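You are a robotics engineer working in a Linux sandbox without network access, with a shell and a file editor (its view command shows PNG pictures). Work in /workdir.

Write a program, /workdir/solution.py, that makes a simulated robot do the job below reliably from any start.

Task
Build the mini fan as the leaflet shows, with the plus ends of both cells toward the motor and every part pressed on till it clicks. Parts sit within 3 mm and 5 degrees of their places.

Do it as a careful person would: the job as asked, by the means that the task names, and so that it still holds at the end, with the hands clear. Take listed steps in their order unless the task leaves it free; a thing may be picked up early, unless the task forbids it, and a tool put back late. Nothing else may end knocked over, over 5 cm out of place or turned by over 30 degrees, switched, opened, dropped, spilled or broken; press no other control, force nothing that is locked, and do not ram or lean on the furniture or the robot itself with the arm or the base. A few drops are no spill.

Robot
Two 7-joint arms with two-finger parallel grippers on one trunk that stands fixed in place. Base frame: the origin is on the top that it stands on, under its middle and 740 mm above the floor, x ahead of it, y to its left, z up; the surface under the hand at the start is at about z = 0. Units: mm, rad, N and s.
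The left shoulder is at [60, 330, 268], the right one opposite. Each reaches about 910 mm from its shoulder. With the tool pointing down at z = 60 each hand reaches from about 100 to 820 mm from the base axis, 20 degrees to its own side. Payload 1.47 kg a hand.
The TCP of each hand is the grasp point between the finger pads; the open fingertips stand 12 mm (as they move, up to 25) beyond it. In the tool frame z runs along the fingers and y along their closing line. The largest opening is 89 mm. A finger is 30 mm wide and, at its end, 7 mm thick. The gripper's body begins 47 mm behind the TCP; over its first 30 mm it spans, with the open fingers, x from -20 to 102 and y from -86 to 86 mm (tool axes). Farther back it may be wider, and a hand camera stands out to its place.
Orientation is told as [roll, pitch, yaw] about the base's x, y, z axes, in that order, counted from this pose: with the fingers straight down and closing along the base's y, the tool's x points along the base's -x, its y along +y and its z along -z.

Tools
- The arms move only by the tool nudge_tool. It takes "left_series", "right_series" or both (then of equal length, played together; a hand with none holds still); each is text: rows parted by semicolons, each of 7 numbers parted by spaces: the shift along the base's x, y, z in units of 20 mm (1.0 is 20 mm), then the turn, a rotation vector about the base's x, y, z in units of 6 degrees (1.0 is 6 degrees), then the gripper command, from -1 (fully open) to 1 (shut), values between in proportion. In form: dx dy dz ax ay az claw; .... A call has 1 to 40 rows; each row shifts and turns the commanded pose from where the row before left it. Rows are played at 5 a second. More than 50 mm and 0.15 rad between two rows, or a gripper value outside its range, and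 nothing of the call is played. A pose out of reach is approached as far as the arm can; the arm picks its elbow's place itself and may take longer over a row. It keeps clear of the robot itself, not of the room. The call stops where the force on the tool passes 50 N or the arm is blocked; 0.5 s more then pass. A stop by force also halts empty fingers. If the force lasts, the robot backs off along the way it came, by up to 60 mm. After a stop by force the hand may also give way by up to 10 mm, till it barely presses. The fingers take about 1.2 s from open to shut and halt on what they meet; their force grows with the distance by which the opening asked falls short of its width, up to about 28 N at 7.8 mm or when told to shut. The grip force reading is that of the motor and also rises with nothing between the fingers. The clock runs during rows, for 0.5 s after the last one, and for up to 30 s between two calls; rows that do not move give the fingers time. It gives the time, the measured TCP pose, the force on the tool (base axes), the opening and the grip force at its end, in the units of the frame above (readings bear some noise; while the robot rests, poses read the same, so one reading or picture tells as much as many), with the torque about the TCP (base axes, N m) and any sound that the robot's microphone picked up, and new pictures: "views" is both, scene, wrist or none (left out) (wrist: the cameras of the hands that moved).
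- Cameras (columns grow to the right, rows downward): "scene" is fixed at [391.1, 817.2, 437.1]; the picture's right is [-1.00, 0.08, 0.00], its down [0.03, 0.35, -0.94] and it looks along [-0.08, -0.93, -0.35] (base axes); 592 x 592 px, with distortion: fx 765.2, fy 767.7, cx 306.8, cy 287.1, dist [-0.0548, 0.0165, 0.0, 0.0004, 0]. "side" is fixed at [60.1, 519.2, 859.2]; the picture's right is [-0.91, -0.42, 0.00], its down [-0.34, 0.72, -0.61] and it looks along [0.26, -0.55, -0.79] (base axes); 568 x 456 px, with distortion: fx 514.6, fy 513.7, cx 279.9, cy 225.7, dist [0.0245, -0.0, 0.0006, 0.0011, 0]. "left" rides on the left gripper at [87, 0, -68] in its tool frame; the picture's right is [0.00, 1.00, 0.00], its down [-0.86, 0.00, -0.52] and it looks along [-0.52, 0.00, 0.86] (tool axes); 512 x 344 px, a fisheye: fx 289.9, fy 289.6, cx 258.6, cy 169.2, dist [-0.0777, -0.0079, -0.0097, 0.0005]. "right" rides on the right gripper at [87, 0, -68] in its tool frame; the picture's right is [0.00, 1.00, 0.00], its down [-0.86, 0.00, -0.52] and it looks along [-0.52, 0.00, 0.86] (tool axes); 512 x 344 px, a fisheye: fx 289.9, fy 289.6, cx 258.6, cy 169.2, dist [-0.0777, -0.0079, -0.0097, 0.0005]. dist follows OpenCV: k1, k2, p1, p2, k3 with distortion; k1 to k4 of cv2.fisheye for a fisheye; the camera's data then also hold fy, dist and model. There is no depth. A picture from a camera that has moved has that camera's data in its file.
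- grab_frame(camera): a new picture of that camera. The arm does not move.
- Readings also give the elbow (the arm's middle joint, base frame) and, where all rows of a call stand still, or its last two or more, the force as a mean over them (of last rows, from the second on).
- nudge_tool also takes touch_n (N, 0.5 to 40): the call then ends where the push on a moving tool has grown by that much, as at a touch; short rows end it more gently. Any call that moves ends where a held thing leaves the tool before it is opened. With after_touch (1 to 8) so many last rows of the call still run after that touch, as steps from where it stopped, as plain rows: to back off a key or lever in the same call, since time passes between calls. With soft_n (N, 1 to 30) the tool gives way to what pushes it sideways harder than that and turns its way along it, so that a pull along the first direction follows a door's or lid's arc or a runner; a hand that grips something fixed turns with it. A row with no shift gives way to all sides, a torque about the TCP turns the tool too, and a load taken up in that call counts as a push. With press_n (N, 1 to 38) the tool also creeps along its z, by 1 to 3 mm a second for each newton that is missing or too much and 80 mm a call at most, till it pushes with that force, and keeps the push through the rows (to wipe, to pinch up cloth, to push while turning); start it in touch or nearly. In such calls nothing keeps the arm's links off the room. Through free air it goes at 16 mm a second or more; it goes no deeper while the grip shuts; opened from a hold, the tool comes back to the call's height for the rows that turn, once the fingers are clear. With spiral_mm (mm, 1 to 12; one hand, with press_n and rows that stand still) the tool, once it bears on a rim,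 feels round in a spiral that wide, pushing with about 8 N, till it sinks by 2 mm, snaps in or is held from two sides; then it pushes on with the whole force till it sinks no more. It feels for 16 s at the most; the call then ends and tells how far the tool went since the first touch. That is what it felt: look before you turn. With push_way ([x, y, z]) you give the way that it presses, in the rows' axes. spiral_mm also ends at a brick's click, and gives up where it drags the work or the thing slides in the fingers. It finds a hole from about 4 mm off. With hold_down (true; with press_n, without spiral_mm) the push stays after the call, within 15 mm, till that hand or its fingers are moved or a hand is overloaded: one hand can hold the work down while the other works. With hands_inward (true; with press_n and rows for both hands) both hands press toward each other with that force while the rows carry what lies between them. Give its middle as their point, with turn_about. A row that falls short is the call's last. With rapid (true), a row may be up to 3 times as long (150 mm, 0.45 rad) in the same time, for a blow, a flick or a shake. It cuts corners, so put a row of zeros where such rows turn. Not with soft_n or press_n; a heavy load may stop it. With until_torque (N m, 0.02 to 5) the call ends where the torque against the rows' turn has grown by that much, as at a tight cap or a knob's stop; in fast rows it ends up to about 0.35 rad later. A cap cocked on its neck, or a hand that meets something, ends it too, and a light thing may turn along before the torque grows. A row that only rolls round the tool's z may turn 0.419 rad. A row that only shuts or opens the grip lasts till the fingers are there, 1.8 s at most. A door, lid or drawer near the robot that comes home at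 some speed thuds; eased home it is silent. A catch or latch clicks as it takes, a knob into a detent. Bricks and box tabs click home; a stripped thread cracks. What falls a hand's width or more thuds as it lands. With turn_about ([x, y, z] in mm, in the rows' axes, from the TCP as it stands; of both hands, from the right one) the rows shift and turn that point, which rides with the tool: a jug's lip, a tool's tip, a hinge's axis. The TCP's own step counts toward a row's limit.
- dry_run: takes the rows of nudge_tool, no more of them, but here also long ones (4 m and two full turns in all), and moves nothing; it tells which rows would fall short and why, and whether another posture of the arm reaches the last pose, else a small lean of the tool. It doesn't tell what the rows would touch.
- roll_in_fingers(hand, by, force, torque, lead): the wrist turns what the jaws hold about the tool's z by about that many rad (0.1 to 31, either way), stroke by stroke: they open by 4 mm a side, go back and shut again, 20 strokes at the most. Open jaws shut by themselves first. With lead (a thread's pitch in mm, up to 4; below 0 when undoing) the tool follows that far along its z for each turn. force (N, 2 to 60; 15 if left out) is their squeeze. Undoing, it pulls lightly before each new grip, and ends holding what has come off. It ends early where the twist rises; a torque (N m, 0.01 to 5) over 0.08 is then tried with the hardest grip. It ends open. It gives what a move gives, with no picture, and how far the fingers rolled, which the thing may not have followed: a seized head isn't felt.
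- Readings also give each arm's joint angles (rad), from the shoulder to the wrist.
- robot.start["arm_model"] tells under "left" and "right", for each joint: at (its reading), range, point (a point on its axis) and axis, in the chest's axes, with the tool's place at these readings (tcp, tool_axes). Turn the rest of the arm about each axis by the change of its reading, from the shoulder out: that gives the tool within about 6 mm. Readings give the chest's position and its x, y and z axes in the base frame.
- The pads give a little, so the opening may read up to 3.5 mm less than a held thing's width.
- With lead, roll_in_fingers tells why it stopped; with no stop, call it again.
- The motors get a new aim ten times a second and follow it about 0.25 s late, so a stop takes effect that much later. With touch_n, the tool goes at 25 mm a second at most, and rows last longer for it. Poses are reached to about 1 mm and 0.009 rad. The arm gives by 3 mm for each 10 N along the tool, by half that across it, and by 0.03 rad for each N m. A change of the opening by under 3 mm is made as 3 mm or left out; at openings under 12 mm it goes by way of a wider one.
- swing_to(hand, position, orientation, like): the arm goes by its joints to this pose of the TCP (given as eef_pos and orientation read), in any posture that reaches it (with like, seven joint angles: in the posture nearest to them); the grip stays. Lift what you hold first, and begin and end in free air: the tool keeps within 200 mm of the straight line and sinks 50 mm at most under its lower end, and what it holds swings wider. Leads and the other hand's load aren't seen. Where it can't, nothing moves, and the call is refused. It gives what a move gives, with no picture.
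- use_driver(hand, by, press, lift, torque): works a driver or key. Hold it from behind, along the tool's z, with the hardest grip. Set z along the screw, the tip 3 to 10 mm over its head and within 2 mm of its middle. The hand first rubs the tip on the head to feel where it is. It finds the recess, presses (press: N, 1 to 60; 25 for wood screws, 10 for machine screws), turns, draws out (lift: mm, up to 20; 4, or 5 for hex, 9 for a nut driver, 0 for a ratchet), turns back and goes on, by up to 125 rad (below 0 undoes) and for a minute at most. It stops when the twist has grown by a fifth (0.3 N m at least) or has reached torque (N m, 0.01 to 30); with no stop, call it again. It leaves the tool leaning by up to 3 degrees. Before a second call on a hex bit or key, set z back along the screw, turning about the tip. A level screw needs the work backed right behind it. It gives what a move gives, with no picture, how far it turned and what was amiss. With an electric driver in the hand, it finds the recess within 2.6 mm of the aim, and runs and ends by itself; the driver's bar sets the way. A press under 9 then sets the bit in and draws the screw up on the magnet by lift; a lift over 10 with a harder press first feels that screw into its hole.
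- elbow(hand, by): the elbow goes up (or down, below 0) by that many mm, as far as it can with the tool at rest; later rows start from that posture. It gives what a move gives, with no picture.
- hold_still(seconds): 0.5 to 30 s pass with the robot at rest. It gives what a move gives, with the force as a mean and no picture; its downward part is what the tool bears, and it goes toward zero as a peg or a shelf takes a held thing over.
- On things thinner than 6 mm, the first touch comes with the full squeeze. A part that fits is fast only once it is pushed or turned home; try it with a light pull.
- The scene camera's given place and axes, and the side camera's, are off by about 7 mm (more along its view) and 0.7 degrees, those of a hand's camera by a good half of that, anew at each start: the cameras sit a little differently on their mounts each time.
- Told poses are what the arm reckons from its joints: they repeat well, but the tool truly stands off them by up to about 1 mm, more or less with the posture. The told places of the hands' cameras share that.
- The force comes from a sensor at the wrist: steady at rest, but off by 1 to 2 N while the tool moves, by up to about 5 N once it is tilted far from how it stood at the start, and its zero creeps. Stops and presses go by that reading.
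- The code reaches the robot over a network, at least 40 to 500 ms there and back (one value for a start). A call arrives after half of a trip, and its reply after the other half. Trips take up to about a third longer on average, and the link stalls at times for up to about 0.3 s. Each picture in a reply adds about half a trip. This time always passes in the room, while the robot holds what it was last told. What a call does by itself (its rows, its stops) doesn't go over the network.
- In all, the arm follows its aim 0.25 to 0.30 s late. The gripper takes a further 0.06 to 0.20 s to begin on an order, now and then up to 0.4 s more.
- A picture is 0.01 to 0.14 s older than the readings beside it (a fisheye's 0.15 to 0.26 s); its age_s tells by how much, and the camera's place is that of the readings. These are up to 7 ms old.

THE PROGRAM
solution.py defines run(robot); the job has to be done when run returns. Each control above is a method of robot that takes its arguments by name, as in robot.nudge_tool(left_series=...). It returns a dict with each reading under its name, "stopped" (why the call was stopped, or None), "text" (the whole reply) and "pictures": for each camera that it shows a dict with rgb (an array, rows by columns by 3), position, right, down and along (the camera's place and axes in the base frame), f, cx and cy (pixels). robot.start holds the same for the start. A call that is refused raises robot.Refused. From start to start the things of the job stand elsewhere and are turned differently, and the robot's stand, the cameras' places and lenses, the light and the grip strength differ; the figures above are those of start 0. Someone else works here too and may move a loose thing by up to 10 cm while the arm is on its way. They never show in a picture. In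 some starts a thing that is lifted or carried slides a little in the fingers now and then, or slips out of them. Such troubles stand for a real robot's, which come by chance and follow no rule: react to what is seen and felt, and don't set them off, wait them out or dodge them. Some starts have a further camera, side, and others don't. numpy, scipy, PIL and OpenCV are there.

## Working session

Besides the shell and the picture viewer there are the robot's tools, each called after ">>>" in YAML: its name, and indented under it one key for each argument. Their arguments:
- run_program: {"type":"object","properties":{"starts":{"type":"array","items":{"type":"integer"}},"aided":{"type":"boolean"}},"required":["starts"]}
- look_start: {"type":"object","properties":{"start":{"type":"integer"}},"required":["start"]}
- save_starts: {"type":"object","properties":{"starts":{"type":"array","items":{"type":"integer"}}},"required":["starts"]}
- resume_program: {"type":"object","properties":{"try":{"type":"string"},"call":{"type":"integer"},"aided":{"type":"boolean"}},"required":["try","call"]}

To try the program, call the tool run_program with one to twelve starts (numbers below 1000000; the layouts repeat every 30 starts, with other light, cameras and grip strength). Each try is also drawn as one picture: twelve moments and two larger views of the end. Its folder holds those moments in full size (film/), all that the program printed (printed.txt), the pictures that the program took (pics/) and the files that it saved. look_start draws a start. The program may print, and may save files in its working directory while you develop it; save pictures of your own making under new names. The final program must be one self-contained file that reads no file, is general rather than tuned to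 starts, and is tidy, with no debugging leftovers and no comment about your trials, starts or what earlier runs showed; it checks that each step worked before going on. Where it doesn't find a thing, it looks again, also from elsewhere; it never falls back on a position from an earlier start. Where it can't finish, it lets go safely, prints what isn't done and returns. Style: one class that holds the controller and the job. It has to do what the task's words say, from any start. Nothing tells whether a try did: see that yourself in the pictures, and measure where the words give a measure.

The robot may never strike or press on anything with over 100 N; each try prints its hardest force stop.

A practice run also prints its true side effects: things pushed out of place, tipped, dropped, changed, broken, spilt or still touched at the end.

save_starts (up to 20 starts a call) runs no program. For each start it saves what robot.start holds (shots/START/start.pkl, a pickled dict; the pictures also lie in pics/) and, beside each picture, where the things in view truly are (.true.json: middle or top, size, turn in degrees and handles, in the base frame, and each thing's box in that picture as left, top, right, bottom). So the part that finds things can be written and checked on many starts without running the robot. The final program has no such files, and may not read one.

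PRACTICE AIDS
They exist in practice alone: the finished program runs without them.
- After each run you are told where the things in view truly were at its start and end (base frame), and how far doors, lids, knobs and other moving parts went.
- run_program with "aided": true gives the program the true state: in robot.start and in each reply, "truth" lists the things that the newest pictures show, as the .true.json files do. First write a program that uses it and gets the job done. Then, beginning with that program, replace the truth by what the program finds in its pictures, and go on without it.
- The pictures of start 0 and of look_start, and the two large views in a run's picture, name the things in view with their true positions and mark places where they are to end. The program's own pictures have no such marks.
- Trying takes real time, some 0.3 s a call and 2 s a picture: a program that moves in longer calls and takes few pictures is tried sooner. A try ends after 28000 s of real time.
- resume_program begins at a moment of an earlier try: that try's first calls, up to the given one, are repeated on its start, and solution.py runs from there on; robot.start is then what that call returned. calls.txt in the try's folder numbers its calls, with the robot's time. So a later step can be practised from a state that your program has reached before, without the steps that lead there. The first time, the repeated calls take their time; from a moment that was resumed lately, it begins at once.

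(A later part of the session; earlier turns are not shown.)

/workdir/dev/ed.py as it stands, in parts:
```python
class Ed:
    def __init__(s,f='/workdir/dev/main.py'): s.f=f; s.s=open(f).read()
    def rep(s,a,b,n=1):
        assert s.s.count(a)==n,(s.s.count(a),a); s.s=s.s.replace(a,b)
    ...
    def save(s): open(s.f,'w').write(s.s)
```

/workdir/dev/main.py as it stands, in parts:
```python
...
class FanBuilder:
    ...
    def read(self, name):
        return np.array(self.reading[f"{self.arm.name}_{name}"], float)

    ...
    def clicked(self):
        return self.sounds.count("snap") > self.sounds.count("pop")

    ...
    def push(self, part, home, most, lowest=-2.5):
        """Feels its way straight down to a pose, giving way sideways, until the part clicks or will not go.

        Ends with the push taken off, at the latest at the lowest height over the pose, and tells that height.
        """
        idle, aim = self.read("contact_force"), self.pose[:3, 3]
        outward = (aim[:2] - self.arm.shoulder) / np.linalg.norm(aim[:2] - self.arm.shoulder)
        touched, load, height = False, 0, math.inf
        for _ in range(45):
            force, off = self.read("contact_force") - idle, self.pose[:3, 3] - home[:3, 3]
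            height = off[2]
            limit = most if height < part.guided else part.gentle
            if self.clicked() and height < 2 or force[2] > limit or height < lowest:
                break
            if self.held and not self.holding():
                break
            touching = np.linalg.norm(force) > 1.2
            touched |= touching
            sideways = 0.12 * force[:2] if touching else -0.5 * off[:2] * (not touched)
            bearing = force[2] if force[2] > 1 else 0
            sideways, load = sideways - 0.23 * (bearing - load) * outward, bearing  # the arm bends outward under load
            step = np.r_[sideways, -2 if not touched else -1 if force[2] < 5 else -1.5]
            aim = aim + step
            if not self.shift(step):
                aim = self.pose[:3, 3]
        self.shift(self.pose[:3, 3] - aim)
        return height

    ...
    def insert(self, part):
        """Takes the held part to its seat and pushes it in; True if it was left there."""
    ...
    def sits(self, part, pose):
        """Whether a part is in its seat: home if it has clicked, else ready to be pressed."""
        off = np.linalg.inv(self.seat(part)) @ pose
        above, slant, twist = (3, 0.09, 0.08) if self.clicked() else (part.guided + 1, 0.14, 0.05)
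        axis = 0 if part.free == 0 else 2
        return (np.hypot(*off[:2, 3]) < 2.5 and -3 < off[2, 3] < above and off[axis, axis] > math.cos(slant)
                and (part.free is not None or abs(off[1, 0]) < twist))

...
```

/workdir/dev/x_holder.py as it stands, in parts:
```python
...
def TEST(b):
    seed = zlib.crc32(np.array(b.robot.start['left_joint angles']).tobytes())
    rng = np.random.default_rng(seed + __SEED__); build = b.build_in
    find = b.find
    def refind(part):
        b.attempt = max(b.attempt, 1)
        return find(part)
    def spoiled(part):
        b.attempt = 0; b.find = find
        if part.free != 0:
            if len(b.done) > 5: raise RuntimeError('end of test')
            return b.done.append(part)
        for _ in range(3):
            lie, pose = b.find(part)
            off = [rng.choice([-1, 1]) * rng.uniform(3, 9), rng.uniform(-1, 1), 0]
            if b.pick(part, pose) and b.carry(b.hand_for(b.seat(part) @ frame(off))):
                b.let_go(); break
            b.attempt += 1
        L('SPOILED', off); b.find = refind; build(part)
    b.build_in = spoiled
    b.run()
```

View /workdir/m1.png

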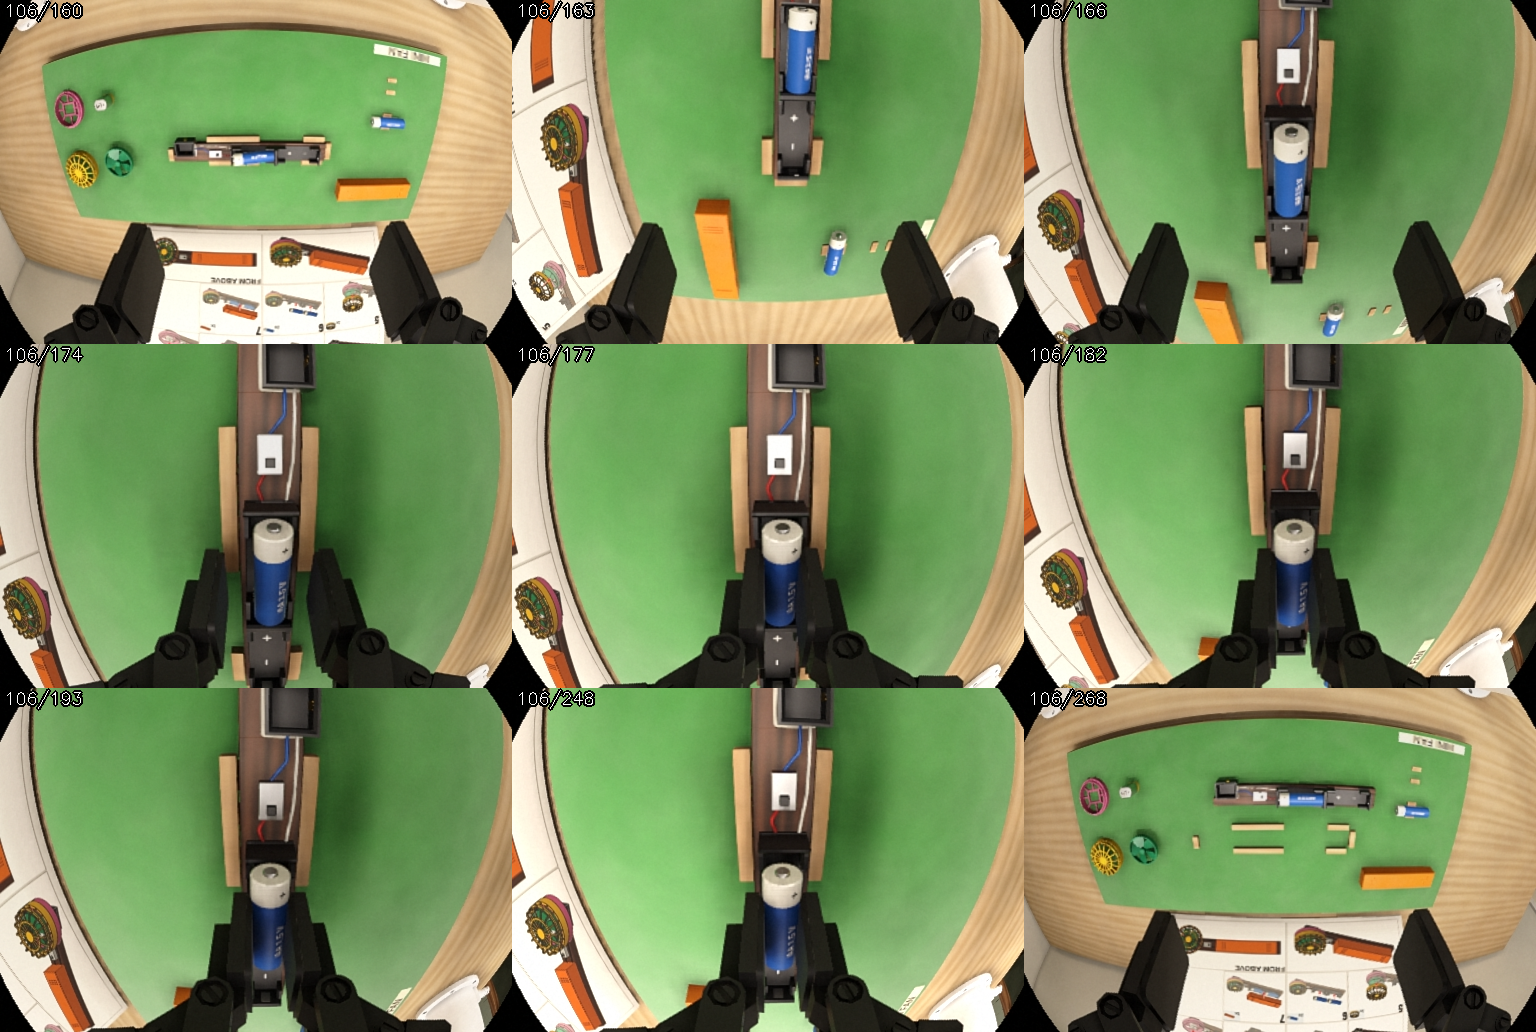

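```bash
cd /workdir; for s in 101 102 103 106 109 110; do echo == $s; grep -n "SPOILED\|sits\| press \|insert\|^.*adjust 24" runs/053_start$s/log.txt | cut -c1-40,200- >/dev/null;  grep "SPOILED\|sits\| press \|insert" runs/053_start$s/log.txt | cut -c1-140 | head -24; done
```

```text
== 101
186.2 SPOILED [np.float64(4.100796882817827), 0.26985463472458115, 0]
202.6 sits first cell P(360.0,52.4,50.7|-0.0,-12.8,-89.6) => False 
242.6 insert first cell => True 
250.4 sits first cell P(359.4,52.8,47.5|0.0,-0.1,-90.0) => True 
272.5 press first cell => None 
279.4 sits first cell P(359.4,52.1,45.5|-0.0,1.4,-90.8) => True 
319.5 SPOILED [np.float64(7.176155931548842), 0.40130754131940805, 0]
335.9 sits second cell P(359.3,104.0,51.0|0.0,-17.3,-90.0) => False 
378.6 insert second cell => True 
386.6 sits second cell P(360.1,108.0,45.3|0.0,2.3,-89.5) => True 
== 102
150.1 SPOILED [np.float64(-4.076021780281179), -0.6321236777277814, 0]
163.3 sits first cell P(359.0,49.3,50.6|-0.0,15.5,-88.7) => False 
194.1 insert first cell => True 
200.8 sits first cell P(358.9,50.2,45.0|-0.0,1.4,-90.0) => True 
231.1 SPOILED [np.float64(-7.678836921247254), 0.8492590783804006, 0]
244.1 sits second cell P(359.7,111.4,50.8|0.0,18.8,-92.1) => False 
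271.9 insert second cell => True 
278.4 sits second cell P(358.9,106.3,45.6|0.0,1.8,-89.9) => True 
== 103
165.6 SPOILED [np.float64(5.201969551110601), 0.45123876552144937, 0]
181.0 sits first cell P(307.9,52.8,50.4|0.0,-12.7,-89.8) => False 
216.6 insert first cell => True 
224.1 sits first cell P(309.1,54.2,47.7|0.0,0.8,-90.1) => True 
241.4 press first cell => None 
247.7 sits first cell P(308.9,53.4,45.3|-0.0,2.1,-90.4) => True 
284.3 SPOILED [np.float64(-5.378993713460397), -0.025396883516213276, 0]
298.6 sits second cell P(308.3,108.4,49.4|-0.0,16.4,-89.8) => False 
334.7 insert second cell => True 
341.9 sits second cell P(309.1,110.1,48.6|-0.0,1.1,-90.5) => True 
361.3 press second cell => None 
367.6 sits second cell P(308.5,109.2,45.4|0.0,1.7,-89.8) => True 
== 106
167.3 SPOILED [np.float64(3.3535842134209073), -0.9848686060783163, 0]
180.7 sits first cell P(360.4,52.3,50.1|-0.0,-13.6,-90.5) => False 
269.8 insert first cell => False 
284.5 sits first cell P(315.8,231.0,32.4|-0.0,-0.0,-90.2) => False 
295.6 insert first cell => False 
310.6 sits first cell P(298.6,227.6,32.4|0.0,-0.0,-93.4) => False 
341.2 insert first cell => True 
347.9 sits first cell P(361.8,51.7,42.8|0.0,1.9,-89.3) => True 
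363.9 press first cell => None 
370.0 sits first cell P(361.7,50.8,41.2|0.1,12.1,-89.6) => False 
382.8 sits first cell P(361.5,51.5,32.4|-0.0,-0.0,-89.9) => False 
410.5 sits first cell P(367.8,50.7,32.4|0.0,0.0,-91.6) => False 
438.4 sits first cell P(367.1,50.0,32.4|0.0,-0.0,-94.6) => False 
466.7 sits first cell P(365.7,49.6,32.4|-0.0,-0.0,-89.8) => False 
487.9 sits first cell P(365.6,49.7,32.4|-0.0,-0.0,-89.9) => False 
525.3 sits first cell P(426.0,72.6,32.4|-0.0,0.0,-89.2) => False 
== 109
146.6 SPOILED [np.float64(6.884308592369671), 0.6255548666126594, 0]
159.9 sits first cell P(353.3,41.3,52.2|-0.0,-21.2,-81.5) => False 
190.9 insert first cell => True 
197.6 sits first cell P(359.8,52.4,46.7|0.0,1.4,-89.5) => True 
212.4 press first cell => None 
218.1 sits first cell P(359.5,51.9,45.1|-0.0,2.0,-89.8) => True 
250.6 SPOILED [np.float64(4.504189112064298), 0.22128833398172, 0]
263.6 sits second cell P(360.5,103.7,51.1|0.0,-18.0,-89.3) => False 
296.3 insert second cell => True 
302.5 sits second cell P(359.9,108.4,47.9|-0.0,-0.3,-89.7) => True 
318.2 press second cell => None 
323.9 sits second cell P(359.8,107.7,45.5|-0.0,2.7,-90.1) => True 
== 110
144.9 SPOILED [np.float64(7.29367029418378), -0.1870315194069414, 0]
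158.0 sits first cell P(360.1,45.5,51.2|0.0,-18.0,-90.7) => False 
187.2 insert first cell => True 
193.7 sits first cell P(361.4,50.2,44.6|-0.0,1.5,-90.3) => True 
223.7 SPOILED [np.float64(-8.342224592268071), 0.617042749070752, 0]
236.5 sits second cell P(362.1,111.0,50.3|0.0,17.7,-92.1) => False 
267.6 insert second cell => True 
274.1 sits second cell P(361.5,106.0,44.6|-0.0,3.9,-90.5) => True 
```

```bash
cd /workdir; cat dev/ed.py; cat dev/mk.sh; cp dev/main.py dev/main_v053.py; python - <<'E'
import sys; sys.path.insert(0,'dev')
s=open('dev/main.py').read()
a="""            limit = most if height < part.guided else part.gentle
"""
b="""            limit = most if height < part.guided or part.free == 0 and not self.held else part.gentle
"""
assert a in s; s=s.replace(a,b)
a="""        above, slant, twist = (3, 0.09, 0.08) if self.clicked() else (part.guided + 1, 0.14, 0.05)
        axis = 0 if part.free == 0 else 2
"""
b="""        axis, slant = (0, 0.3) if part.free == 0 else (2, 0.14)  # a cell aslant in its seat may be wedged there
        above, slant, twist = (3, 0.09, 0.08) if self.clicked() else (part.guided + 1, slant, 0.05)
"""
assert a in s; s=s.replace(a,b)
open('dev/main.py','w').write(s)
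E
sed 's/__SEED__/0/; s/rng.uniform(3, 9)/rng.uniform(2.5, 5.5)/' dev/x_holder.py > dev/x_tmp.py; bash dev/mk.sh dev/x_tmp.py; tail -25 solution.py
```

```text
class Ed:
    def __init__(s,f='/workdir/dev/main.py'): s.f=f; s.s=open(f).read()
    def rep(s,a,b,n=1):
        assert s.s.count(a)==n,(s.s.count(a),a); s.s=s.s.replace(a,b)
    def between(s,a,b,new):
        i=s.s.index(a); j=s.s.index(b,i); s.s=s.s[:i]+new+s.s[j:]
    def save(s): open(s.f,'w').write(s.s)
#!/bin/sh
cd /workdir; cat dev/main.py dev/wrap.py "$@" > solution.py; python -m py_compile solution.py && wc -l solution.py
1205 solution.py
        L('END done', len(b.done)); pickle.dump(_PICS, open('data.pkl', 'wb'))

# practice only: lets cells go just over the holder, a little off their seats
import zlib
def TEST(b):
    seed = zlib.crc32(np.array(b.robot.start['left_joint angles']).tobytes())
    rng = np.random.default_rng(seed + 0); build = b.build_in
    find = b.find
    def refind(part):
        b.attempt = max(b.attempt, 1)
        return find(part)
    def spoiled(part):
        b.attempt = 0; b.find = find
        if part.free != 0:
            if len(b.done) > 5: raise RuntimeError('end of test')
            return b.done.append(part)
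        for _ in range(3):
            lie, pose = b.find(part)
            off = [rng.choice([-1, 1]) * rng.uniform(2.5, 5.5), rng.uniform(-1, 1), 0]
            if b.pick(part, pose) and b.carry(b.hand_for(b.seat(part) @ frame(off))):
                b.let_go(); break
            b.attempt += 1
        L('SPOILED', off); b.find = refind; build(part)
    b.build_in = spoiled
    b.run()
```

>>> run_program:
  starts: [101,102,103,106,109,110]
  aided: true

```text
start 101: the program ran to its end; ended at 378 s after 250 calls; force stops 0; side effects: none; picture: runs/054_start101/film.png
truly, at the start (base frame, mm): fan motor middle [280.0, -145.0, 42.0], turned -90.0 degrees; guard dish middle [285.0, -220.0, 31.0], turned -90.0 degrees; fan propeller middle [370.0, -140.0, 41.0], turned -90.0 degrees; guard cage middle [385.0, -220.0, 36.0], turned -90.0 degrees; blue cell middle [265.0, 230.0, 32.0], turned -90.0 degrees; blue cell middle [315.0, 230.0, 32.0], turned -90.0 degrees; battery cover middle [420.0, 230.0, 35.0], turned -90.0 degrees; fan stick middle [357.0, 45.0, 38.0], turned -90.0 degrees; mini fan board middle [350.0, 25.0, 21.0], turned -90.0 degrees; mini fan leaflet middle [613.0, 20.0, 133.0], turned -91.0 degrees
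truly, at the end (base frame, mm): fan motor middle [280.0, -145.0, 42.0], turned -90.0 degrees; guard dish middle [285.0, -220.0, 31.0], turned -90.0 degrees; fan propeller middle [370.0, -140.0, 41.0], turned -90.0 degrees; guard cage middle [385.0, -220.0, 36.0], turned -90.0 degrees; blue cell middle [360.0, 52.0, 44.0], turned -90.0 degrees; blue cell middle [360.0, 108.0, 45.0], turned -89.0 degrees; battery cover middle [420.0, 230.0, 35.0], turned -90.0 degrees
Stopped: end of test. Not fitted: cover

start 102: the program ran to its end; ended at 260 s after 211 calls; force stops 0; side effects: none; picture: runs/054_start102/film.png
truly, at the start (base frame, mm): fan motor middle [280.0, -145.0, 42.0], turned -90.0 degrees; guard dish middle [285.0, -220.0, 31.0], turned -90.0 degrees; fan propeller middle [370.0, -140.0, 41.0], turned -90.0 degrees; guard cage middle [385.0, -220.0, 36.0], turned -90.0 degrees; blue cell middle [265.0, 230.0, 32.0], turned -90.0 degrees; blue cell middle [315.0, 230.0, 32.0], turned -90.0 degrees; battery cover middle [420.0, 230.0, 35.0], turned -90.0 degrees; fan stick middle [357.0, 45.0, 38.0], turned -90.0 degrees; mini fan board middle [350.0, 25.0, 21.0], turned -90.0 degrees; mini fan leaflet middle [625.0, 76.0, 133.0], turned -89.0 degrees
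truly, at the end (base frame, mm): fan motor middle [280.0, -145.0, 42.0], turned -90.0 degrees; guard dish middle [285.0, -220.0, 31.0], turned -90.0 degrees; fan propeller middle [370.0, -140.0, 41.0], turned -90.0 degrees; guard cage middle [385.0, -220.0, 36.0], turned -90.0 degrees; blue cell middle [360.0, 107.0, 45.0], turned -90.0 degrees; blue cell middle [360.0, 51.0, 45.0], turned -91.0 degrees; battery cover middle [420.0, 230.0, 35.0], turned -90.0 degrees
Stopped: end of test. Not fitted: cover

start 103: the program ran to its end; ended at 303 s after 224 calls; force stops 0; side effects: none; picture: runs/054_start103/film.png
truly, at the start (base frame, mm): fan motor middle [230.0, -145.0, 42.0], turned -90.0 degrees; guard dish middle [235.0, -220.0, 31.0], turned -90.0 degrees; fan propeller middle [320.0, -140.0, 41.0], turned -90.0 degrees; guard cage middle [335.0, -220.0, 36.0], turned -90.0 degrees; blue cell middle [215.0, 230.0, 32.0], turned -90.0 degrees; blue cell middle [265.0, 230.0, 32.0], turned -90.0 degrees; battery cover middle [370.0, 230.0, 35.0], turned -90.0 degrees; mini fan leaflet middle [571.0, 36.0, 133.0], turned -89.0 degrees; fan stick middle [307.0, 45.0, 38.0], turned -90.0 degrees; mini fan board middle [300.0, 25.0, 21.0], turned -90.0 degrees
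truly, at the end (base frame, mm): fan motor middle [230.0, -145.0, 42.0], turned -90.0 degrees; guard dish middle [235.0, -220.0, 31.0], turned -90.0 degrees; fan propeller middle [320.0, -140.0, 41.0], turned -90.0 degrees; guard cage middle [335.0, -220.0, 36.0], turned -90.0 degrees; blue cell middle [309.0, 107.0, 45.0], turned -89.0 degrees; blue cell middle [310.0, 51.0, 44.0], turned -90.0 degrees; battery cover middle [370.0, 230.0, 35.0], turned -90.0 degrees
Stopped: end of test. Not fitted: cover

start 106: the program ran to its end; ended at 265 s after 209 calls; force stops 0; side effects: none; picture: runs/054_start106/film.png
truly, at the start (base frame, mm): fan motor middle [280.0, -145.0, 42.0], turned -90.0 degrees; guard dish middle [285.0, -220.0, 31.0], turned -90.0 degrees; fan propeller middle [370.0, -140.0, 41.0], turned -90.0 degrees; guard cage middle [385.0, -220.0, 36.0], turned -90.0 degrees; blue cell middle [265.0, 230.0, 32.0], turned -90.0 degrees; blue cell middle [315.0, 230.0, 32.0], turned -90.0 degrees; battery cover middle [420.0, 230.0, 35.0], turned -90.0 degrees; fan stick middle [357.0, 45.0, 38.0], turned -90.0 degrees; mini fan board middle [350.0, 25.0, 21.0], turned -90.0 degrees; mini fan leaflet middle [620.0, 63.0, 133.0], turned -91.0 degrees
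truly, at the end (base frame, mm): fan motor middle [280.0, -145.0, 42.0], turned -90.0 degrees; guard dish middle [285.0, -220.0, 31.0], turned -90.0 degrees; fan propeller middle [370.0, -140.0, 41.0], turned -90.0 degrees; guard cage middle [385.0, -220.0, 36.0], turned -90.0 degrees; blue cell middle [359.0, 52.0, 45.0], turned -89.0 degrees; blue cell middle [359.0, 108.0, 45.0], turned -89.0 degrees; battery cover middle [420.0, 230.0, 35.0], turned -90.0 degrees
Stopped: end of test. Not fitted: cover

start 109: the program ran to its end; ended at 294 s after 250 calls; force stops 0; side effects: none; picture: runs/054_start109/film.png
truly, at the start (base frame, mm): fan motor middle [280.0, -145.0, 42.0], turned -90.0 degrees; guard dish middle [285.0, -220.0, 31.0], turned -90.0 degrees; fan propeller middle [370.0, -140.0, 41.0], turned -90.0 degrees; guard cage middle [385.0, -220.0, 36.0], turned -90.0 degrees; blue cell middle [265.0, 230.0, 32.0], turned -90.0 degrees; blue cell middle [315.0, 230.0, 32.0], turned -90.0 degrees; battery cover middle [420.0, 230.0, 35.0], turned -90.0 degrees; fan stick middle [357.0, 45.0, 38.0], turned -90.0 degrees; mini fan board middle [350.0, 25.0, 21.0], turned -90.0 degrees; mini fan leaflet middle [615.0, -14.0, 133.0], turned -90.0 degrees
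truly, at the end (base frame, mm): fan motor middle [280.0, -145.0, 42.0], turned -90.0 degrees; guard dish middle [285.0, -220.0, 31.0], turned -90.0 degrees; fan propeller middle [370.0, -140.0, 41.0], turned -90.0 degrees; guard cage middle [385.0, -220.0, 36.0], turned -90.0 degrees; blue cell middle [361.0, 108.0, 45.0], turned -90.0 degrees; blue cell middle [360.0, 52.0, 45.0], turned -91.0 degrees; battery cover middle [420.0, 230.0, 35.0], turned -90.0 degrees
Stopped: end of test. Not fitted: cover

start 110: the program ran to its end; ended at 254 s after 213 calls; force stops 0; side effects: none; picture: runs/054_start110/film.png
truly, at the start (base frame, mm): fan motor middle [280.0, -145.0, 42.0], turned -90.0 degrees; guard dish middle [285.0, -220.0, 31.0], turned -90.0 degrees; fan propeller middle [370.0, -140.0, 41.0], turned -90.0 degrees; guard cage middle [385.0, -220.0, 36.0], turned -90.0 degrees; blue cell middle [265.0, 230.0, 32.0], turned -90.0 degrees; blue cell middle [315.0, 230.0, 32.0], turned -90.0 degrees; battery cover middle [420.0, 230.0, 35.0], turned -90.0 degrees; fan stick middle [357.0, 45.0, 38.0], turned -90.0 degrees; mini fan board middle [350.0, 25.0, 21.0], turned -90.0 degrees; mini fan leaflet middle [619.0, 31.0, 133.0], turned -89.0 degrees
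truly, at the end (base frame, mm): fan motor middle [280.0, -145.0, 42.0], turned -90.0 degrees; guard dish middle [285.0, -220.0, 31.0], turned -90.0 degrees; fan propeller middle [370.0, -140.0, 41.0], turned -90.0 degrees; guard cage middle [385.0, -220.0, 36.0], turned -90.0 degrees; blue cell middle [360.0, 51.0, 45.0], turned -89.0 degrees; blue cell middle [360.0, 107.0, 44.0], turned -89.0 degrees; battery cover middle [420.0, 230.0, 35.0], turned -90.0 degrees
Stopped: end of test. Not fitted: cover
```

```bash
cd /workdir; for s in 101 102 103 106 109 110; do echo == $s; grep "SPOILED\|sits\| push \|insert" runs/054_start$s/log.txt | sed 's/([^)]*|[^)]*|[^)]*)//g' | cut -c1-170 | head -24; done
```

```text
== 101
187.3 SPOILED [np.float64(4.952958869589931), 0.6521597010753333, 0]
203.6 sits first cell P(362.0,47.7,50.4|0.0,-16.7,-82.9) => False 
245.7 push first cell P(360.0,52.0,65.1|-0.0,-1.2,89.9) 22 => 4.95 14.6:0 13.4:0 10.8:0 9.2:0 7.3:0 6.3:2 5.4:5 5.4:5 5.4:7 5.3:11 5.2:11 5.2:14 5.1:18 5.0:20 5.0:23 5.4:
249.2 insert first cell => True 
257.3 sits first cell P(360.0,53.0,47.2|-0.0,0.7,-90.9) => True 
276.1 push first cell P(360.2,52.4,75.5|0.0,0.0,90.0) 28 => -0.41 9.4:0 8.3:0 6.0:0 4.1:2 3.7:5 3.4:4 3.0:6 1.4:5 -0.4:5 -0.0:2
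285.1 sits first cell P(359.6,52.5,44.9|-0.0,2.2,-90.9) => True 
327.0 SPOILED [np.float64(-4.871205011972499), -0.34930272367405335, 0]
343.4 sits second cell P(358.9,108.2,49.9|0.0,14.9,-89.6) => True 
362.2 push second cell P(360.3,108.4,75.5|0.0,0.0,90.0) 28 => 1.49 10.2:2 10.0:2 9.8:5 9.6:6 9.5:8 3.7:3 3.5:3 2.6:4 2.1:4 1.5:3 1.5:1
371.1 sits second cell P(359.3,108.4,45.2|0.0,3.6,-89.1) => True 
== 102
150.8 SPOILED [np.float64(2.6859840644326782), -0.9685613644738829, 0]
164.0 sits first cell P(358.8,49.0,50.6|0.0,-11.8,-90.7) => True 
179.2 push first cell P(359.3,49.6,75.8|0.0,0.0,90.0) 28 => 0.59 9.2:0 7.6:1 6.9:2 6.7:2 6.0:3 5.1:3 3.5:3 2.7:3 1.9:3 0.9:4 0.6:4 0.7:1
186.5 sits first cell P(359.1,49.4,45.4|-0.0,1.1,-90.5) => True 
219.5 SPOILED [np.float64(4.097518626769879), 0.5188345495170388, 0]
232.5 sits second cell P(359.8,105.7,49.8|-0.0,-13.2,-89.3) => True 
246.6 push second cell P(359.3,105.0,75.8|0.0,0.0,90.0) 28 => 1.29 10.3:2 9.2:3 8.2:4 8.0:4 7.6:5 6.2:5 5.3:6 3.4:3 2.2:4 1.3:3 1.2:1
254.1 sits second cell P(359.2,105.5,45.8|0.0,-0.0,-89.7) => True 
== 103
165.2 SPOILED [np.float64(5.478913495067538), -0.027245956701938523, 0]
180.4 sits first cell P(310.2,48.9,51.0|-0.0,-17.1,-86.8) => False 
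212.1 push first cell P(310.4,52.4,65.1|0.0,-1.0,89.9) 22 => 1.05 14.0:1 12.1:0 10.0:0 8.3:-0 6.9:2 6.6:3 5.6:4 5.6:5 5.6:7 5.5:10 5.3:12 5.3:17 5.1:15 2.3:14 1.0:15 1.1:
215.4 insert first cell => True 
222.9 sits first cell P(309.1,53.2,45.1|-0.0,2.5,-90.2) => True 
258.8 SPOILED [np.float64(-3.5760040972963636), 0.5428574748360635, 0]
273.7 sits second cell P(308.2,108.0,50.3|0.0,15.0,-89.9) => True 
288.4 push second cell P(308.9,109.0,75.9|0.0,0.0,90.0) 28 => 1.39 9.9:2 9.7:4 9.5:6 9.4:8 9.2:10 3.9:4 2.4:4 1.4:3 1.2:3
296.5 sits second cell P(308.3,109.0,44.9|0.0,4.1,-89.7) => True 
== 106
155.2 SPOILED [np.float64(-4.751761876388944), -0.30648192031373633, 0]
168.9 sits first cell P(361.1,52.2,50.8|0.0,17.1,-89.6) => True 
182.6 push first cell P(361.2,52.2,76.1|0.0,0.0,90.0) 28 => 0.19 10.3:1 9.8:4 9.6:6 9.5:8 9.4:11 9.4:12 9.3:14 0.2:3 0.2:1
190.2 sits first cell P(360.2,52.9,45.3|0.0,2.9,-88.8) => True 
223.4 SPOILED [np.float64(2.9319731993315052), -0.7664051736210957, 0]
236.8 sits second cell P(360.6,108.9,50.7|0.0,-13.4,-89.0) => True 
251.9 push second cell P(360.4,108.9,76.1|0.0,0.0,90.0) 28 => 1.29 9.8:1 9.2:2 8.4:2 7.7:4 6.7:4 6.2:5 5.7:5 3.1:3 1.5:3 1.3:3 1.4:1
259.5 sits second cell P(360.3,109.1,46.0|-0.0,-0.6,-89.0) => True 
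== 109
149.4 SPOILED [np.float64(-4.309096053357611), 0.9880945839540862, 0]
162.6 sits first cell P(360.1,51.4,50.3|-0.0,13.5,-92.1) => True 
176.7 push first cell P(360.1,51.7,75.6|0.0,0.0,90.0) 28 => 1.09 10.4:1 10.3:2 10.0:4 9.9:6 9.6:8 4.0:2 3.1:1 3.0:2 2.2:4 1.1:3 1.1:1
183.9 sits first cell P(359.7,52.5,44.9|-0.0,3.8,-91.0) => True 
214.5 SPOILED [np.float64(-3.517690990263165), -0.6602211064948502, 0]
227.5 sits second cell P(360.1,108.7,50.7|0.0,20.0,-91.0) => False 
256.1 push second cell P(361.0,108.2,66.2|0.0,-3.7,89.9) 22 => 3.69 14.2:0 12.7:0 10.5:0 8.5:0 6.1:0 4.9:3 4.8:2 4.1:5 4.0:7 3.9:9 3.8:13 3.7:14 3.6:19 3.6:21 3.7:25 4.1:
258.9 insert second cell => True 
265.6 sits second cell P(360.4,108.9,46.9|0.0,-0.4,-90.3) => True 
280.6 push second cell P(360.0,108.3,75.6|0.0,0.0,90.0) 28 => 0.09 8.9:0 7.6:0 5.2:0 4.2:2 4.1:4 3.8:6 1.8:5 1.2:5 0.1:5 0.2:2
287.9 sits second cell P(360.2,108.4,45.5|-0.0,2.7,-90.5) => True 
== 110
145.8 SPOILED [np.float64(4.060571040215916), 0.6415084901092962, 0]
158.9 sits first cell P(361.1,49.8,50.6|0.0,-12.0,-89.3) => True 
173.4 push first cell P(361.2,50.2,75.7|0.0,0.0,90.0) 28 => 0.49 9.3:1 8.0:2 6.6:2 6.4:2 5.5:3 4.7:4 3.6:3 2.3:3 0.9:3 0.5:4 0.5:4
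180.6 sits first cell P(360.7,50.2,45.2|0.0,1.8,-89.2) => True 
213.9 SPOILED [np.float64(2.835549282529878), 0.11842693906276347, 0]
226.6 sits second cell P(361.3,106.1,49.9|-0.0,-11.5,-88.0) => True 
241.3 push second cell P(361.1,105.9,75.7|0.0,0.0,90.0) 28 => -0.01 9.5:-0 8.9:2 7.8:3 7.5:3 6.3:4 5.8:4 5.4:5 3.1:3 1.8:3 1.6:3 -0.0:3 -0.0:1
248.7 sits second cell P(360.9,106.0,44.9|0.0,2.0,-89.2) => True 
```

```bash
cd /workdir; python - <<'E'
import sys; sys.path.insert(0,'dev')
from ed import Ed
e=Ed()
e.rep("(0, 0.3) if part.free == 0","(0, 0.4) if part.free == 0")
e.save()
E
cp dev/main.py solution.py; cp dev/main.py dev/main_v055.py; python -m py_compile solution.py; awk 'length>120' solution.py | wc -l; python -m pyflakes solution.py 2>&1 | head; grep -n -i "truth\|open(\|pickle\|start [0-9]\|trial\|debug" solution.py
```

```text
0
python3.13: No module named pyflakes
```

>>> run_program:
  starts: [148,149,150,151,152,153,154,155,156,157,158,159]

```text
start 148: the program ran to its end; ended at 616 s after 439 calls; force stops 0; side effects: none; picture: runs/055_start148/film.png
truly, at the start (base frame, mm): fan motor middle [280.0, -95.0, 42.0], turned -90.0 degrees; guard dish middle [285.0, -170.0, 31.0], turned -90.0 degrees; fan propeller middle [370.0, -90.0, 41.0], turned -90.0 degrees; guard cage middle [385.0, -170.0, 36.0], turned -90.0 degrees; blue cell middle [265.0, 280.0, 32.0], turned -90.0 degrees; blue cell middle [315.0, 280.0, 32.0], turned -90.0 degrees; battery cover middle [420.0, 280.0, 35.0], turned -90.0 degrees; fan stick middle [357.0, 95.0, 38.0], turned -90.0 degrees; mini fan board middle [350.0, 75.0, 21.0], turned -90.0 degrees; mini fan leaflet middle [624.0, 93.0, 133.0], turned -89.0 degrees
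truly, at the end (base frame, mm): fan motor middle [352.0, 14.0, 45.0], turned -90.0 degrees; guard dish middle [352.0, 14.0, 47.0], turned -90.0 degrees; fan propeller middle [352.0, 14.0, 61.0], turned -90.0 degrees; guard cage middle [352.0, 14.0, 60.0], turned -90.0 degrees; blue cell middle [359.0, 102.0, 44.0], turned -90.0 degrees; blue cell middle [359.0, 158.0, 45.0], turned -90.0 degrees; battery cover middle [359.0, 130.0, 45.0], turned -90.0 degrees
The fan is built: all seven parts have clicked.

start 149: the program ran to its end; ended at 475 s after 424 calls; force stops 0; side effects: none; picture: runs/055_start149/film.png
truly, at the start (base frame, mm): fan motor middle [280.0, -145.0, 42.0], turned -90.0 degrees; guard dish middle [285.0, -220.0, 31.0], turned -90.0 degrees; fan propeller middle [370.0, -140.0, 41.0], turned -90.0 degrees; guard cage middle [385.0, -220.0, 36.0], turned -90.0 degrees; blue cell middle [265.0, 230.0, 32.0], turned -90.0 degrees; blue cell middle [315.0, 230.0, 32.0], turned -90.0 degrees; battery cover middle [420.0, 230.0, 35.0], turned -90.0 degrees; fan stick middle [357.0, 45.0, 38.0], turned -90.0 degrees; mini fan leaflet middle [626.0, 49.0, 133.0], turned -88.0 degrees; mini fan board middle [350.0, 25.0, 21.0], turned -90.0 degrees
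truly, at the end (base frame, mm): fan motor middle [352.0, -37.0, 45.0], turned -90.0 degrees; guard dish middle [352.0, -37.0, 47.0], turned -90.0 degrees; fan propeller middle [352.0, -37.0, 61.0], turned -90.0 degrees; guard cage middle [352.0, -37.0, 60.0], turned -90.0 degrees; blue cell middle [360.0, 107.0, 44.0], turned -90.0 degrees; blue cell middle [360.0, 51.0, 44.0], turned -90.0 degrees; battery cover middle [360.0, 79.0, 45.0], turned -90.0 degrees
The fan is built: all seven parts have clicked.

start 150: the program ran to its end; ended at 472 s after 434 calls; force stops 0; side effects: none; picture: runs/055_start150/film.png
truly, at the start (base frame, mm): fan motor middle [230.0, -145.0, 42.0], turned -90.0 degrees; guard dish middle [235.0, -220.0, 31.0], turned -90.0 degrees; fan propeller middle [320.0, -140.0, 41.0], turned -90.0 degrees; guard cage middle [335.0, -220.0, 36.0], turned -90.0 degrees; blue cell middle [215.0, 230.0, 32.0], turned -90.0 degrees; blue cell middle [265.0, 230.0, 32.0], turned -90.0 degrees; battery cover middle [370.0, 230.0, 35.0], turned -90.0 degrees; mini fan leaflet middle [580.0, -24.0, 133.0], turned -90.0 degrees; fan stick middle [307.0, 45.0, 38.0], turned -90.0 degrees; mini fan board middle [300.0, 25.0, 21.0], turned -90.0 degrees
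truly, at the end (base frame, mm): fan motor middle [302.0, -38.0, 45.0], turned -90.0 degrees; guard dish middle [302.0, -38.0, 47.0], turned -90.0 degrees; fan propeller middle [302.0, -38.0, 61.0], turned -91.0 degrees; guard cage middle [302.0, -38.0, 60.0], turned -90.0 degrees; blue cell middle [310.0, 50.0, 44.0], turned -90.0 degrees; blue cell middle [310.0, 106.0, 44.0], turned -90.0 degrees; battery cover middle [310.0, 78.0, 45.0], turned -90.0 degrees
The fan is built: all seven parts have clicked.

start 151: the program ran to its end; ended at 603 s after 414 calls; force stops 0; side effects: none; picture: runs/055_start151/film.png
truly, at the start (base frame, mm): fan motor middle [280.0, -145.0, 42.0], turned -90.0 degrees; guard dish middle [285.0, -220.0, 31.0], turned -90.0 degrees; fan propeller middle [370.0, -140.0, 41.0], turned -90.0 degrees; guard cage middle [385.0, -220.0, 36.0], turned -90.0 degrees; blue cell middle [265.0, 230.0, 32.0], turned -90.0 degrees; blue cell middle [315.0, 230.0, 32.0], turned -90.0 degrees; battery cover middle [420.0, 230.0, 35.0], turned -90.0 degrees; fan stick middle [357.0, 45.0, 38.0], turned -90.0 degrees; mini fan board middle [350.0, 25.0, 21.0], turned -90.0 degrees; mini fan leaflet middle [629.0, -9.0, 133.0], turned -90.0 degrees
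truly, at the end (base frame, mm): fan motor middle [353.0, -37.0, 45.0], turned -89.0 degrees; guard dish middle [353.0, -37.0, 47.0], turned -90.0 degrees; fan propeller middle [353.0, -37.0, 61.0], turned -89.0 degrees; guard cage middle [353.0, -37.0, 60.0], turned -90.0 degrees; blue cell middle [360.0, 51.0, 44.0], turned -90.0 degrees; blue cell middle [359.0, 107.0, 45.0], turned -90.0 degrees; battery cover middle [360.0, 79.0, 45.0], turned -90.0 degrees
The fan is built: all seven parts have clicked.

start 152: the program ran to its end; ended at 541 s after 465 calls; force stops 0; side effects: none; picture: runs/055_start152/film.png
truly, at the start (base frame, mm): fan motor middle [280.0, -145.0, 42.0], turned -90.0 degrees; guard dish middle [285.0, -220.0, 31.0], turned -90.0 degrees; fan propeller middle [370.0, -140.0, 41.0], turned -90.0 degrees; guard cage middle [385.0, -220.0, 36.0], turned -90.0 degrees; blue cell middle [265.0, 230.0, 32.0], turned -90.0 degrees; blue cell middle [315.0, 230.0, 32.0], turned -90.0 degrees; battery cover middle [420.0, 230.0, 35.0], turned -90.0 degrees; fan stick middle [357.0, 45.0, 38.0], turned -90.0 degrees; mini fan board middle [350.0, 25.0, 21.0], turned -90.0 degrees; mini fan leaflet middle [623.0, 23.0, 133.0], turned -87.0 degrees
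truly, at the end (base frame, mm): fan motor middle [353.0, -36.0, 45.0], turned -89.0 degrees; guard dish middle [353.0, -36.0, 47.0], turned -90.0 degrees; fan propeller middle [353.0, -36.0, 61.0], turned -90.0 degrees; guard cage middle [353.0, -36.0, 60.0], turned -90.0 degrees; blue cell middle [360.0, 52.0, 45.0], turned -89.0 degrees; blue cell middle [360.0, 108.0, 45.0], turned -90.0 degrees; battery cover middle [360.0, 80.0, 45.0], turned -90.0 degrees
The fan is built: all seven parts have clicked.

start 153: the program ran to its end; ended at 535 s after 426 calls; force stops 0; side effects: none; picture: runs/055_start153/film.png
truly, at the start (base frame, mm): fan motor middle [280.0, -45.0, 42.0], turned -90.0 degrees; guard dish middle [285.0, -120.0, 31.0], turned -90.0 degrees; fan propeller middle [370.0, -40.0, 41.0], turned -90.0 degrees; guard cage middle [385.0, -120.0, 36.0], turned -90.0 degrees; blue cell middle [265.0, 330.0, 32.0], turned -90.0 degrees; blue cell middle [315.0, 330.0, 32.0], turned -90.0 degrees; battery cover middle [420.0, 330.0, 35.0], turned -90.0 degrees; fan stick middle [357.0, 145.0, 38.0], turned -90.0 degrees; mini fan board middle [350.0, 125.0, 21.0], turned -90.0 degrees; mini fan leaflet middle [626.0, 144.0, 133.0], turned -86.0 degrees
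truly, at the end (base frame, mm): fan motor middle [353.0, 64.0, 45.0], turned -89.0 degrees; guard dish middle [353.0, 64.0, 47.0], turned -89.0 degrees; fan propeller middle [353.0, 64.0, 61.0], turned -90.0 degrees; guard cage middle [353.0, 64.0, 60.0], turned -90.0 degrees; blue cell middle [360.0, 152.0, 44.0], turned -90.0 degrees; blue cell middle [359.0, 208.0, 44.0], turned -90.0 degrees; battery cover middle [360.0, 180.0, 45.0], turned -90.0 degrees
The fan is built: all seven parts have clicked.

start 154: the program ran to its end; ended at 681 s after 569 calls; force stops 0; side effects: none; picture: runs/055_start154/film.png
truly, at the start (base frame, mm): fan motor middle [230.0, -195.0, 42.0], turned -90.0 degrees; guard dish middle [235.0, -270.0, 31.0], turned -90.0 degrees; fan propeller middle [320.0, -190.0, 41.0], turned -90.0 degrees; guard cage middle [335.0, -270.0, 36.0], turned -90.0 degrees; blue cell middle [215.0, 180.0, 32.0], turned -90.0 degrees; blue cell middle [265.0, 180.0, 32.0], turned -90.0 degrees; battery cover middle [370.0, 180.0, 35.0], turned -90.0 degrees; mini fan leaflet middle [568.0, -94.0, 133.0], turned -87.0 degrees; fan stick middle [308.0, -5.0, 38.0], turned -90.0 degrees; mini fan board middle [300.0, -25.0, 21.0], turned -90.0 degrees
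truly, at the end (base frame, mm): fan motor middle [303.0, -86.0, 45.0], turned 93.0 degrees; guard dish middle [303.0, -86.0, 47.0], turned -81.0 degrees; fan propeller middle [303.0, -86.0, 60.0], turned -90.0 degrees; guard cage middle [303.0, -86.0, 60.0], turned -89.0 degrees; blue cell middle [310.0, 58.0, 44.0], turned -90.0 degrees; blue cell middle [310.0, 2.0, 45.0], turned -89.0 degrees; battery cover middle [310.0, 30.0, 45.0], turned -90.0 degrees
The fan is built: all seven parts have clicked.
Not right: the dish seems to have clicked on askew.

start 155: the program ran to its end; ended at 633 s after 502 calls; force stops 0; side effects: none; picture: runs/055_start155/film.png
truly, at the start (base frame, mm): fan motor middle [280.0, -195.0, 42.0], turned -90.0 degrees; guard dish middle [285.0, -270.0, 31.0], turned -90.0 degrees; fan propeller middle [370.0, -190.0, 41.0], turned -90.0 degrees; guard cage middle [385.0, -270.0, 36.0], turned -90.0 degrees; blue cell middle [265.0, 180.0, 32.0], turned -90.0 degrees; blue cell middle [315.0, 180.0, 32.0], turned -90.0 degrees; battery cover middle [420.0, 180.0, 35.0], turned -90.0 degrees; fan stick middle [358.0, -5.0, 38.0], turned -90.0 degrees; mini fan board middle [350.0, -25.0, 21.0], turned -90.0 degrees; mini fan leaflet middle [626.0, -18.0, 133.0], turned -90.0 degrees
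truly, at the end (base frame, mm): fan motor middle [353.0, -86.0, 45.0], turned -90.0 degrees; guard dish middle [353.0, -86.0, 47.0], turned -91.0 degrees; fan propeller middle [353.0, -86.0, 61.0], turned -89.0 degrees; guard cage middle [353.0, -86.0, 60.0], turned -90.0 degrees; blue cell middle [360.0, 2.0, 44.0], turned -90.0 degrees; blue cell middle [360.0, 58.0, 45.0], turned -89.0 degrees; battery cover middle [360.0, 30.0, 45.0], turned -90.0 degrees
The fan is built: all seven parts have clicked.

start 156: the program ran to its end; ended at 800 s after 740 calls; force stops 0; side effects: none; picture: runs/055_start156/film.png
truly, at the start (base frame, mm): fan motor middle [280.0, -145.0, 42.0], turned -90.0 degrees; guard dish middle [285.0, -220.0, 31.0], turned -90.0 degrees; fan propeller middle [370.0, -140.0, 41.0], turned -90.0 degrees; guard cage middle [385.0, -220.0, 36.0], turned -90.0 degrees; blue cell middle [265.0, 230.0, 32.0], turned -90.0 degrees; blue cell middle [315.0, 230.0, 32.0], turned -90.0 degrees; battery cover middle [420.0, 230.0, 35.0], turned -90.0 degrees; mini fan leaflet middle [615.0, 11.0, 133.0], turned -92.0 degrees; fan stick middle [357.0, 45.0, 38.0], turned -90.0 degrees; mini fan board middle [350.0, 25.0, 21.0], turned -90.0 degrees
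truly, at the end (base frame, mm): fan motor middle [353.0, -36.0, 45.0], turned -89.0 degrees; guard dish middle [353.0, -36.0, 47.0], turned -89.0 degrees; fan propeller middle [353.0, -36.0, 61.0], turned -89.0 degrees; guard cage middle [353.0, -36.0, 60.0], turned -90.0 degrees; blue cell middle [360.0, 108.0, 45.0], turned -90.0 degrees; blue cell middle [360.0, 52.0, 45.0], turned -90.0 degrees; battery cover middle [360.0, 80.0, 45.0], turned -90.0 degrees
The fan is built: all seven parts have clicked.

start 157: the program ran to its end; ended at 479 s after 433 calls; force stops 0; side effects: none; picture: runs/055_start157/film.png
truly, at the start (base frame, mm): fan motor middle [280.0, -145.0, 42.0], turned -90.0 degrees; guard dish middle [285.0, -220.0, 31.0], turned -90.0 degrees; fan propeller middle [370.0, -140.0, 41.0], turned -90.0 degrees; guard cage middle [385.0, -220.0, 36.0], turned -90.0 degrees; blue cell middle [265.0, 230.0, 32.0], turned -90.0 degrees; blue cell middle [315.0, 230.0, 32.0], turned -90.0 degrees; battery cover middle [420.0, 230.0, 35.0], turned -90.0 degrees; mini fan leaflet middle [630.0, 54.0, 133.0], turned -88.0 degrees; fan stick middle [357.0, 45.0, 38.0], turned -90.0 degrees; mini fan board middle [350.0, 25.0, 21.0], turned -90.0 degrees
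truly, at the end (base frame, mm): fan motor middle [352.0, -37.0, 45.0], turned -90.0 degrees; guard dish middle [352.0, -37.0, 47.0], turned -91.0 degrees; fan propeller middle [352.0, -37.0, 61.0], turned -90.0 degrees; guard cage middle [352.0, -37.0, 60.0], turned -90.0 degrees; blue cell middle [359.0, 107.0, 44.0], turned -90.0 degrees; blue cell middle [359.0, 51.0, 44.0], turned -90.0 degrees; battery cover middle [359.0, 79.0, 45.0], turned -90.0 degrees
The fan is built: all seven parts have clicked.

start 158: the program ran to its end; ended at 493 s after 445 calls; force stops 0; side effects: none; picture: runs/055_start158/film.png
truly, at the start (base frame, mm): fan motor middle [230.0, -95.0, 42.0], turned -90.0 degrees; guard dish middle [235.0, -170.0, 31.0], turned -90.0 degrees; fan propeller middle [320.0, -90.0, 41.0], turned -90.0 degrees; guard cage middle [335.0, -170.0, 36.0], turned -90.0 degrees; blue cell middle [215.0, 280.0, 32.0], turned -90.0 degrees; blue cell middle [265.0, 280.0, 32.0], turned -90.0 degrees; battery cover middle [370.0, 280.0, 35.0], turned -90.0 degrees; mini fan leaflet middle [581.0, 119.0, 133.0], turned -90.0 degrees; fan stick middle [307.0, 95.0, 38.0], turned -90.0 degrees; mini fan board middle [300.0, 75.0, 21.0], turned -90.0 degrees
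truly, at the end (base frame, mm): fan motor middle [302.0, 14.0, 45.0], turned -90.0 degrees; guard dish middle [302.0, 14.0, 47.0], turned -90.0 degrees; fan propeller middle [302.0, 14.0, 61.0], turned -90.0 degrees; guard cage middle [302.0, 14.0, 60.0], turned -90.0 degrees; blue cell middle [310.0, 158.0, 45.0], turned -90.0 degrees; blue cell middle [310.0, 102.0, 45.0], turned -90.0 degrees; battery cover middle [310.0, 130.0, 45.0], turned -90.0 degrees
The fan is built: all seven parts have clicked.

start 159: the program ran to its end; ended at 495 s after 441 calls; force stops 0; side effects: none; picture: runs/055_start159/film.png
truly, at the start (base frame, mm): fan motor middle [280.0, -145.0, 42.0], turned -90.0 degrees; guard dish middle [285.0, -220.0, 31.0], turned -90.0 degrees; fan propeller middle [370.0, -140.0, 41.0], turned -90.0 degrees; guard cage middle [385.0, -220.0, 36.0], turned -90.0 degrees; blue cell middle [265.0, 230.0, 32.0], turned -90.0 degrees; blue cell middle [315.0, 230.0, 32.0], turned -90.0 degrees; battery cover middle [420.0, 230.0, 35.0], turned -90.0 degrees; fan stick middle [357.0, 45.0, 38.0], turned -90.0 degrees; mini fan leaflet middle [628.0, 94.0, 133.0], turned -91.0 degrees; mini fan board middle [350.0, 25.0, 21.0], turned -90.0 degrees
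truly, at the end (base frame, mm): fan motor middle [352.0, -37.0, 45.0], turned -90.0 degrees; guard dish middle [352.0, -37.0, 47.0], turned -91.0 degrees; fan propeller middle [352.0, -37.0, 61.0], turned -91.0 degrees; guard cage middle [352.0, -37.0, 60.0], turned -90.0 degrees; blue cell middle [360.0, 51.0, 44.0], turned -90.0 degrees; blue cell middle [361.0, 107.0, 45.0], turned -91.0 degrees; battery cover middle [360.0, 79.0, 45.0], turned -90.0 degrees
The fan is built: all seven parts have clicked.
```

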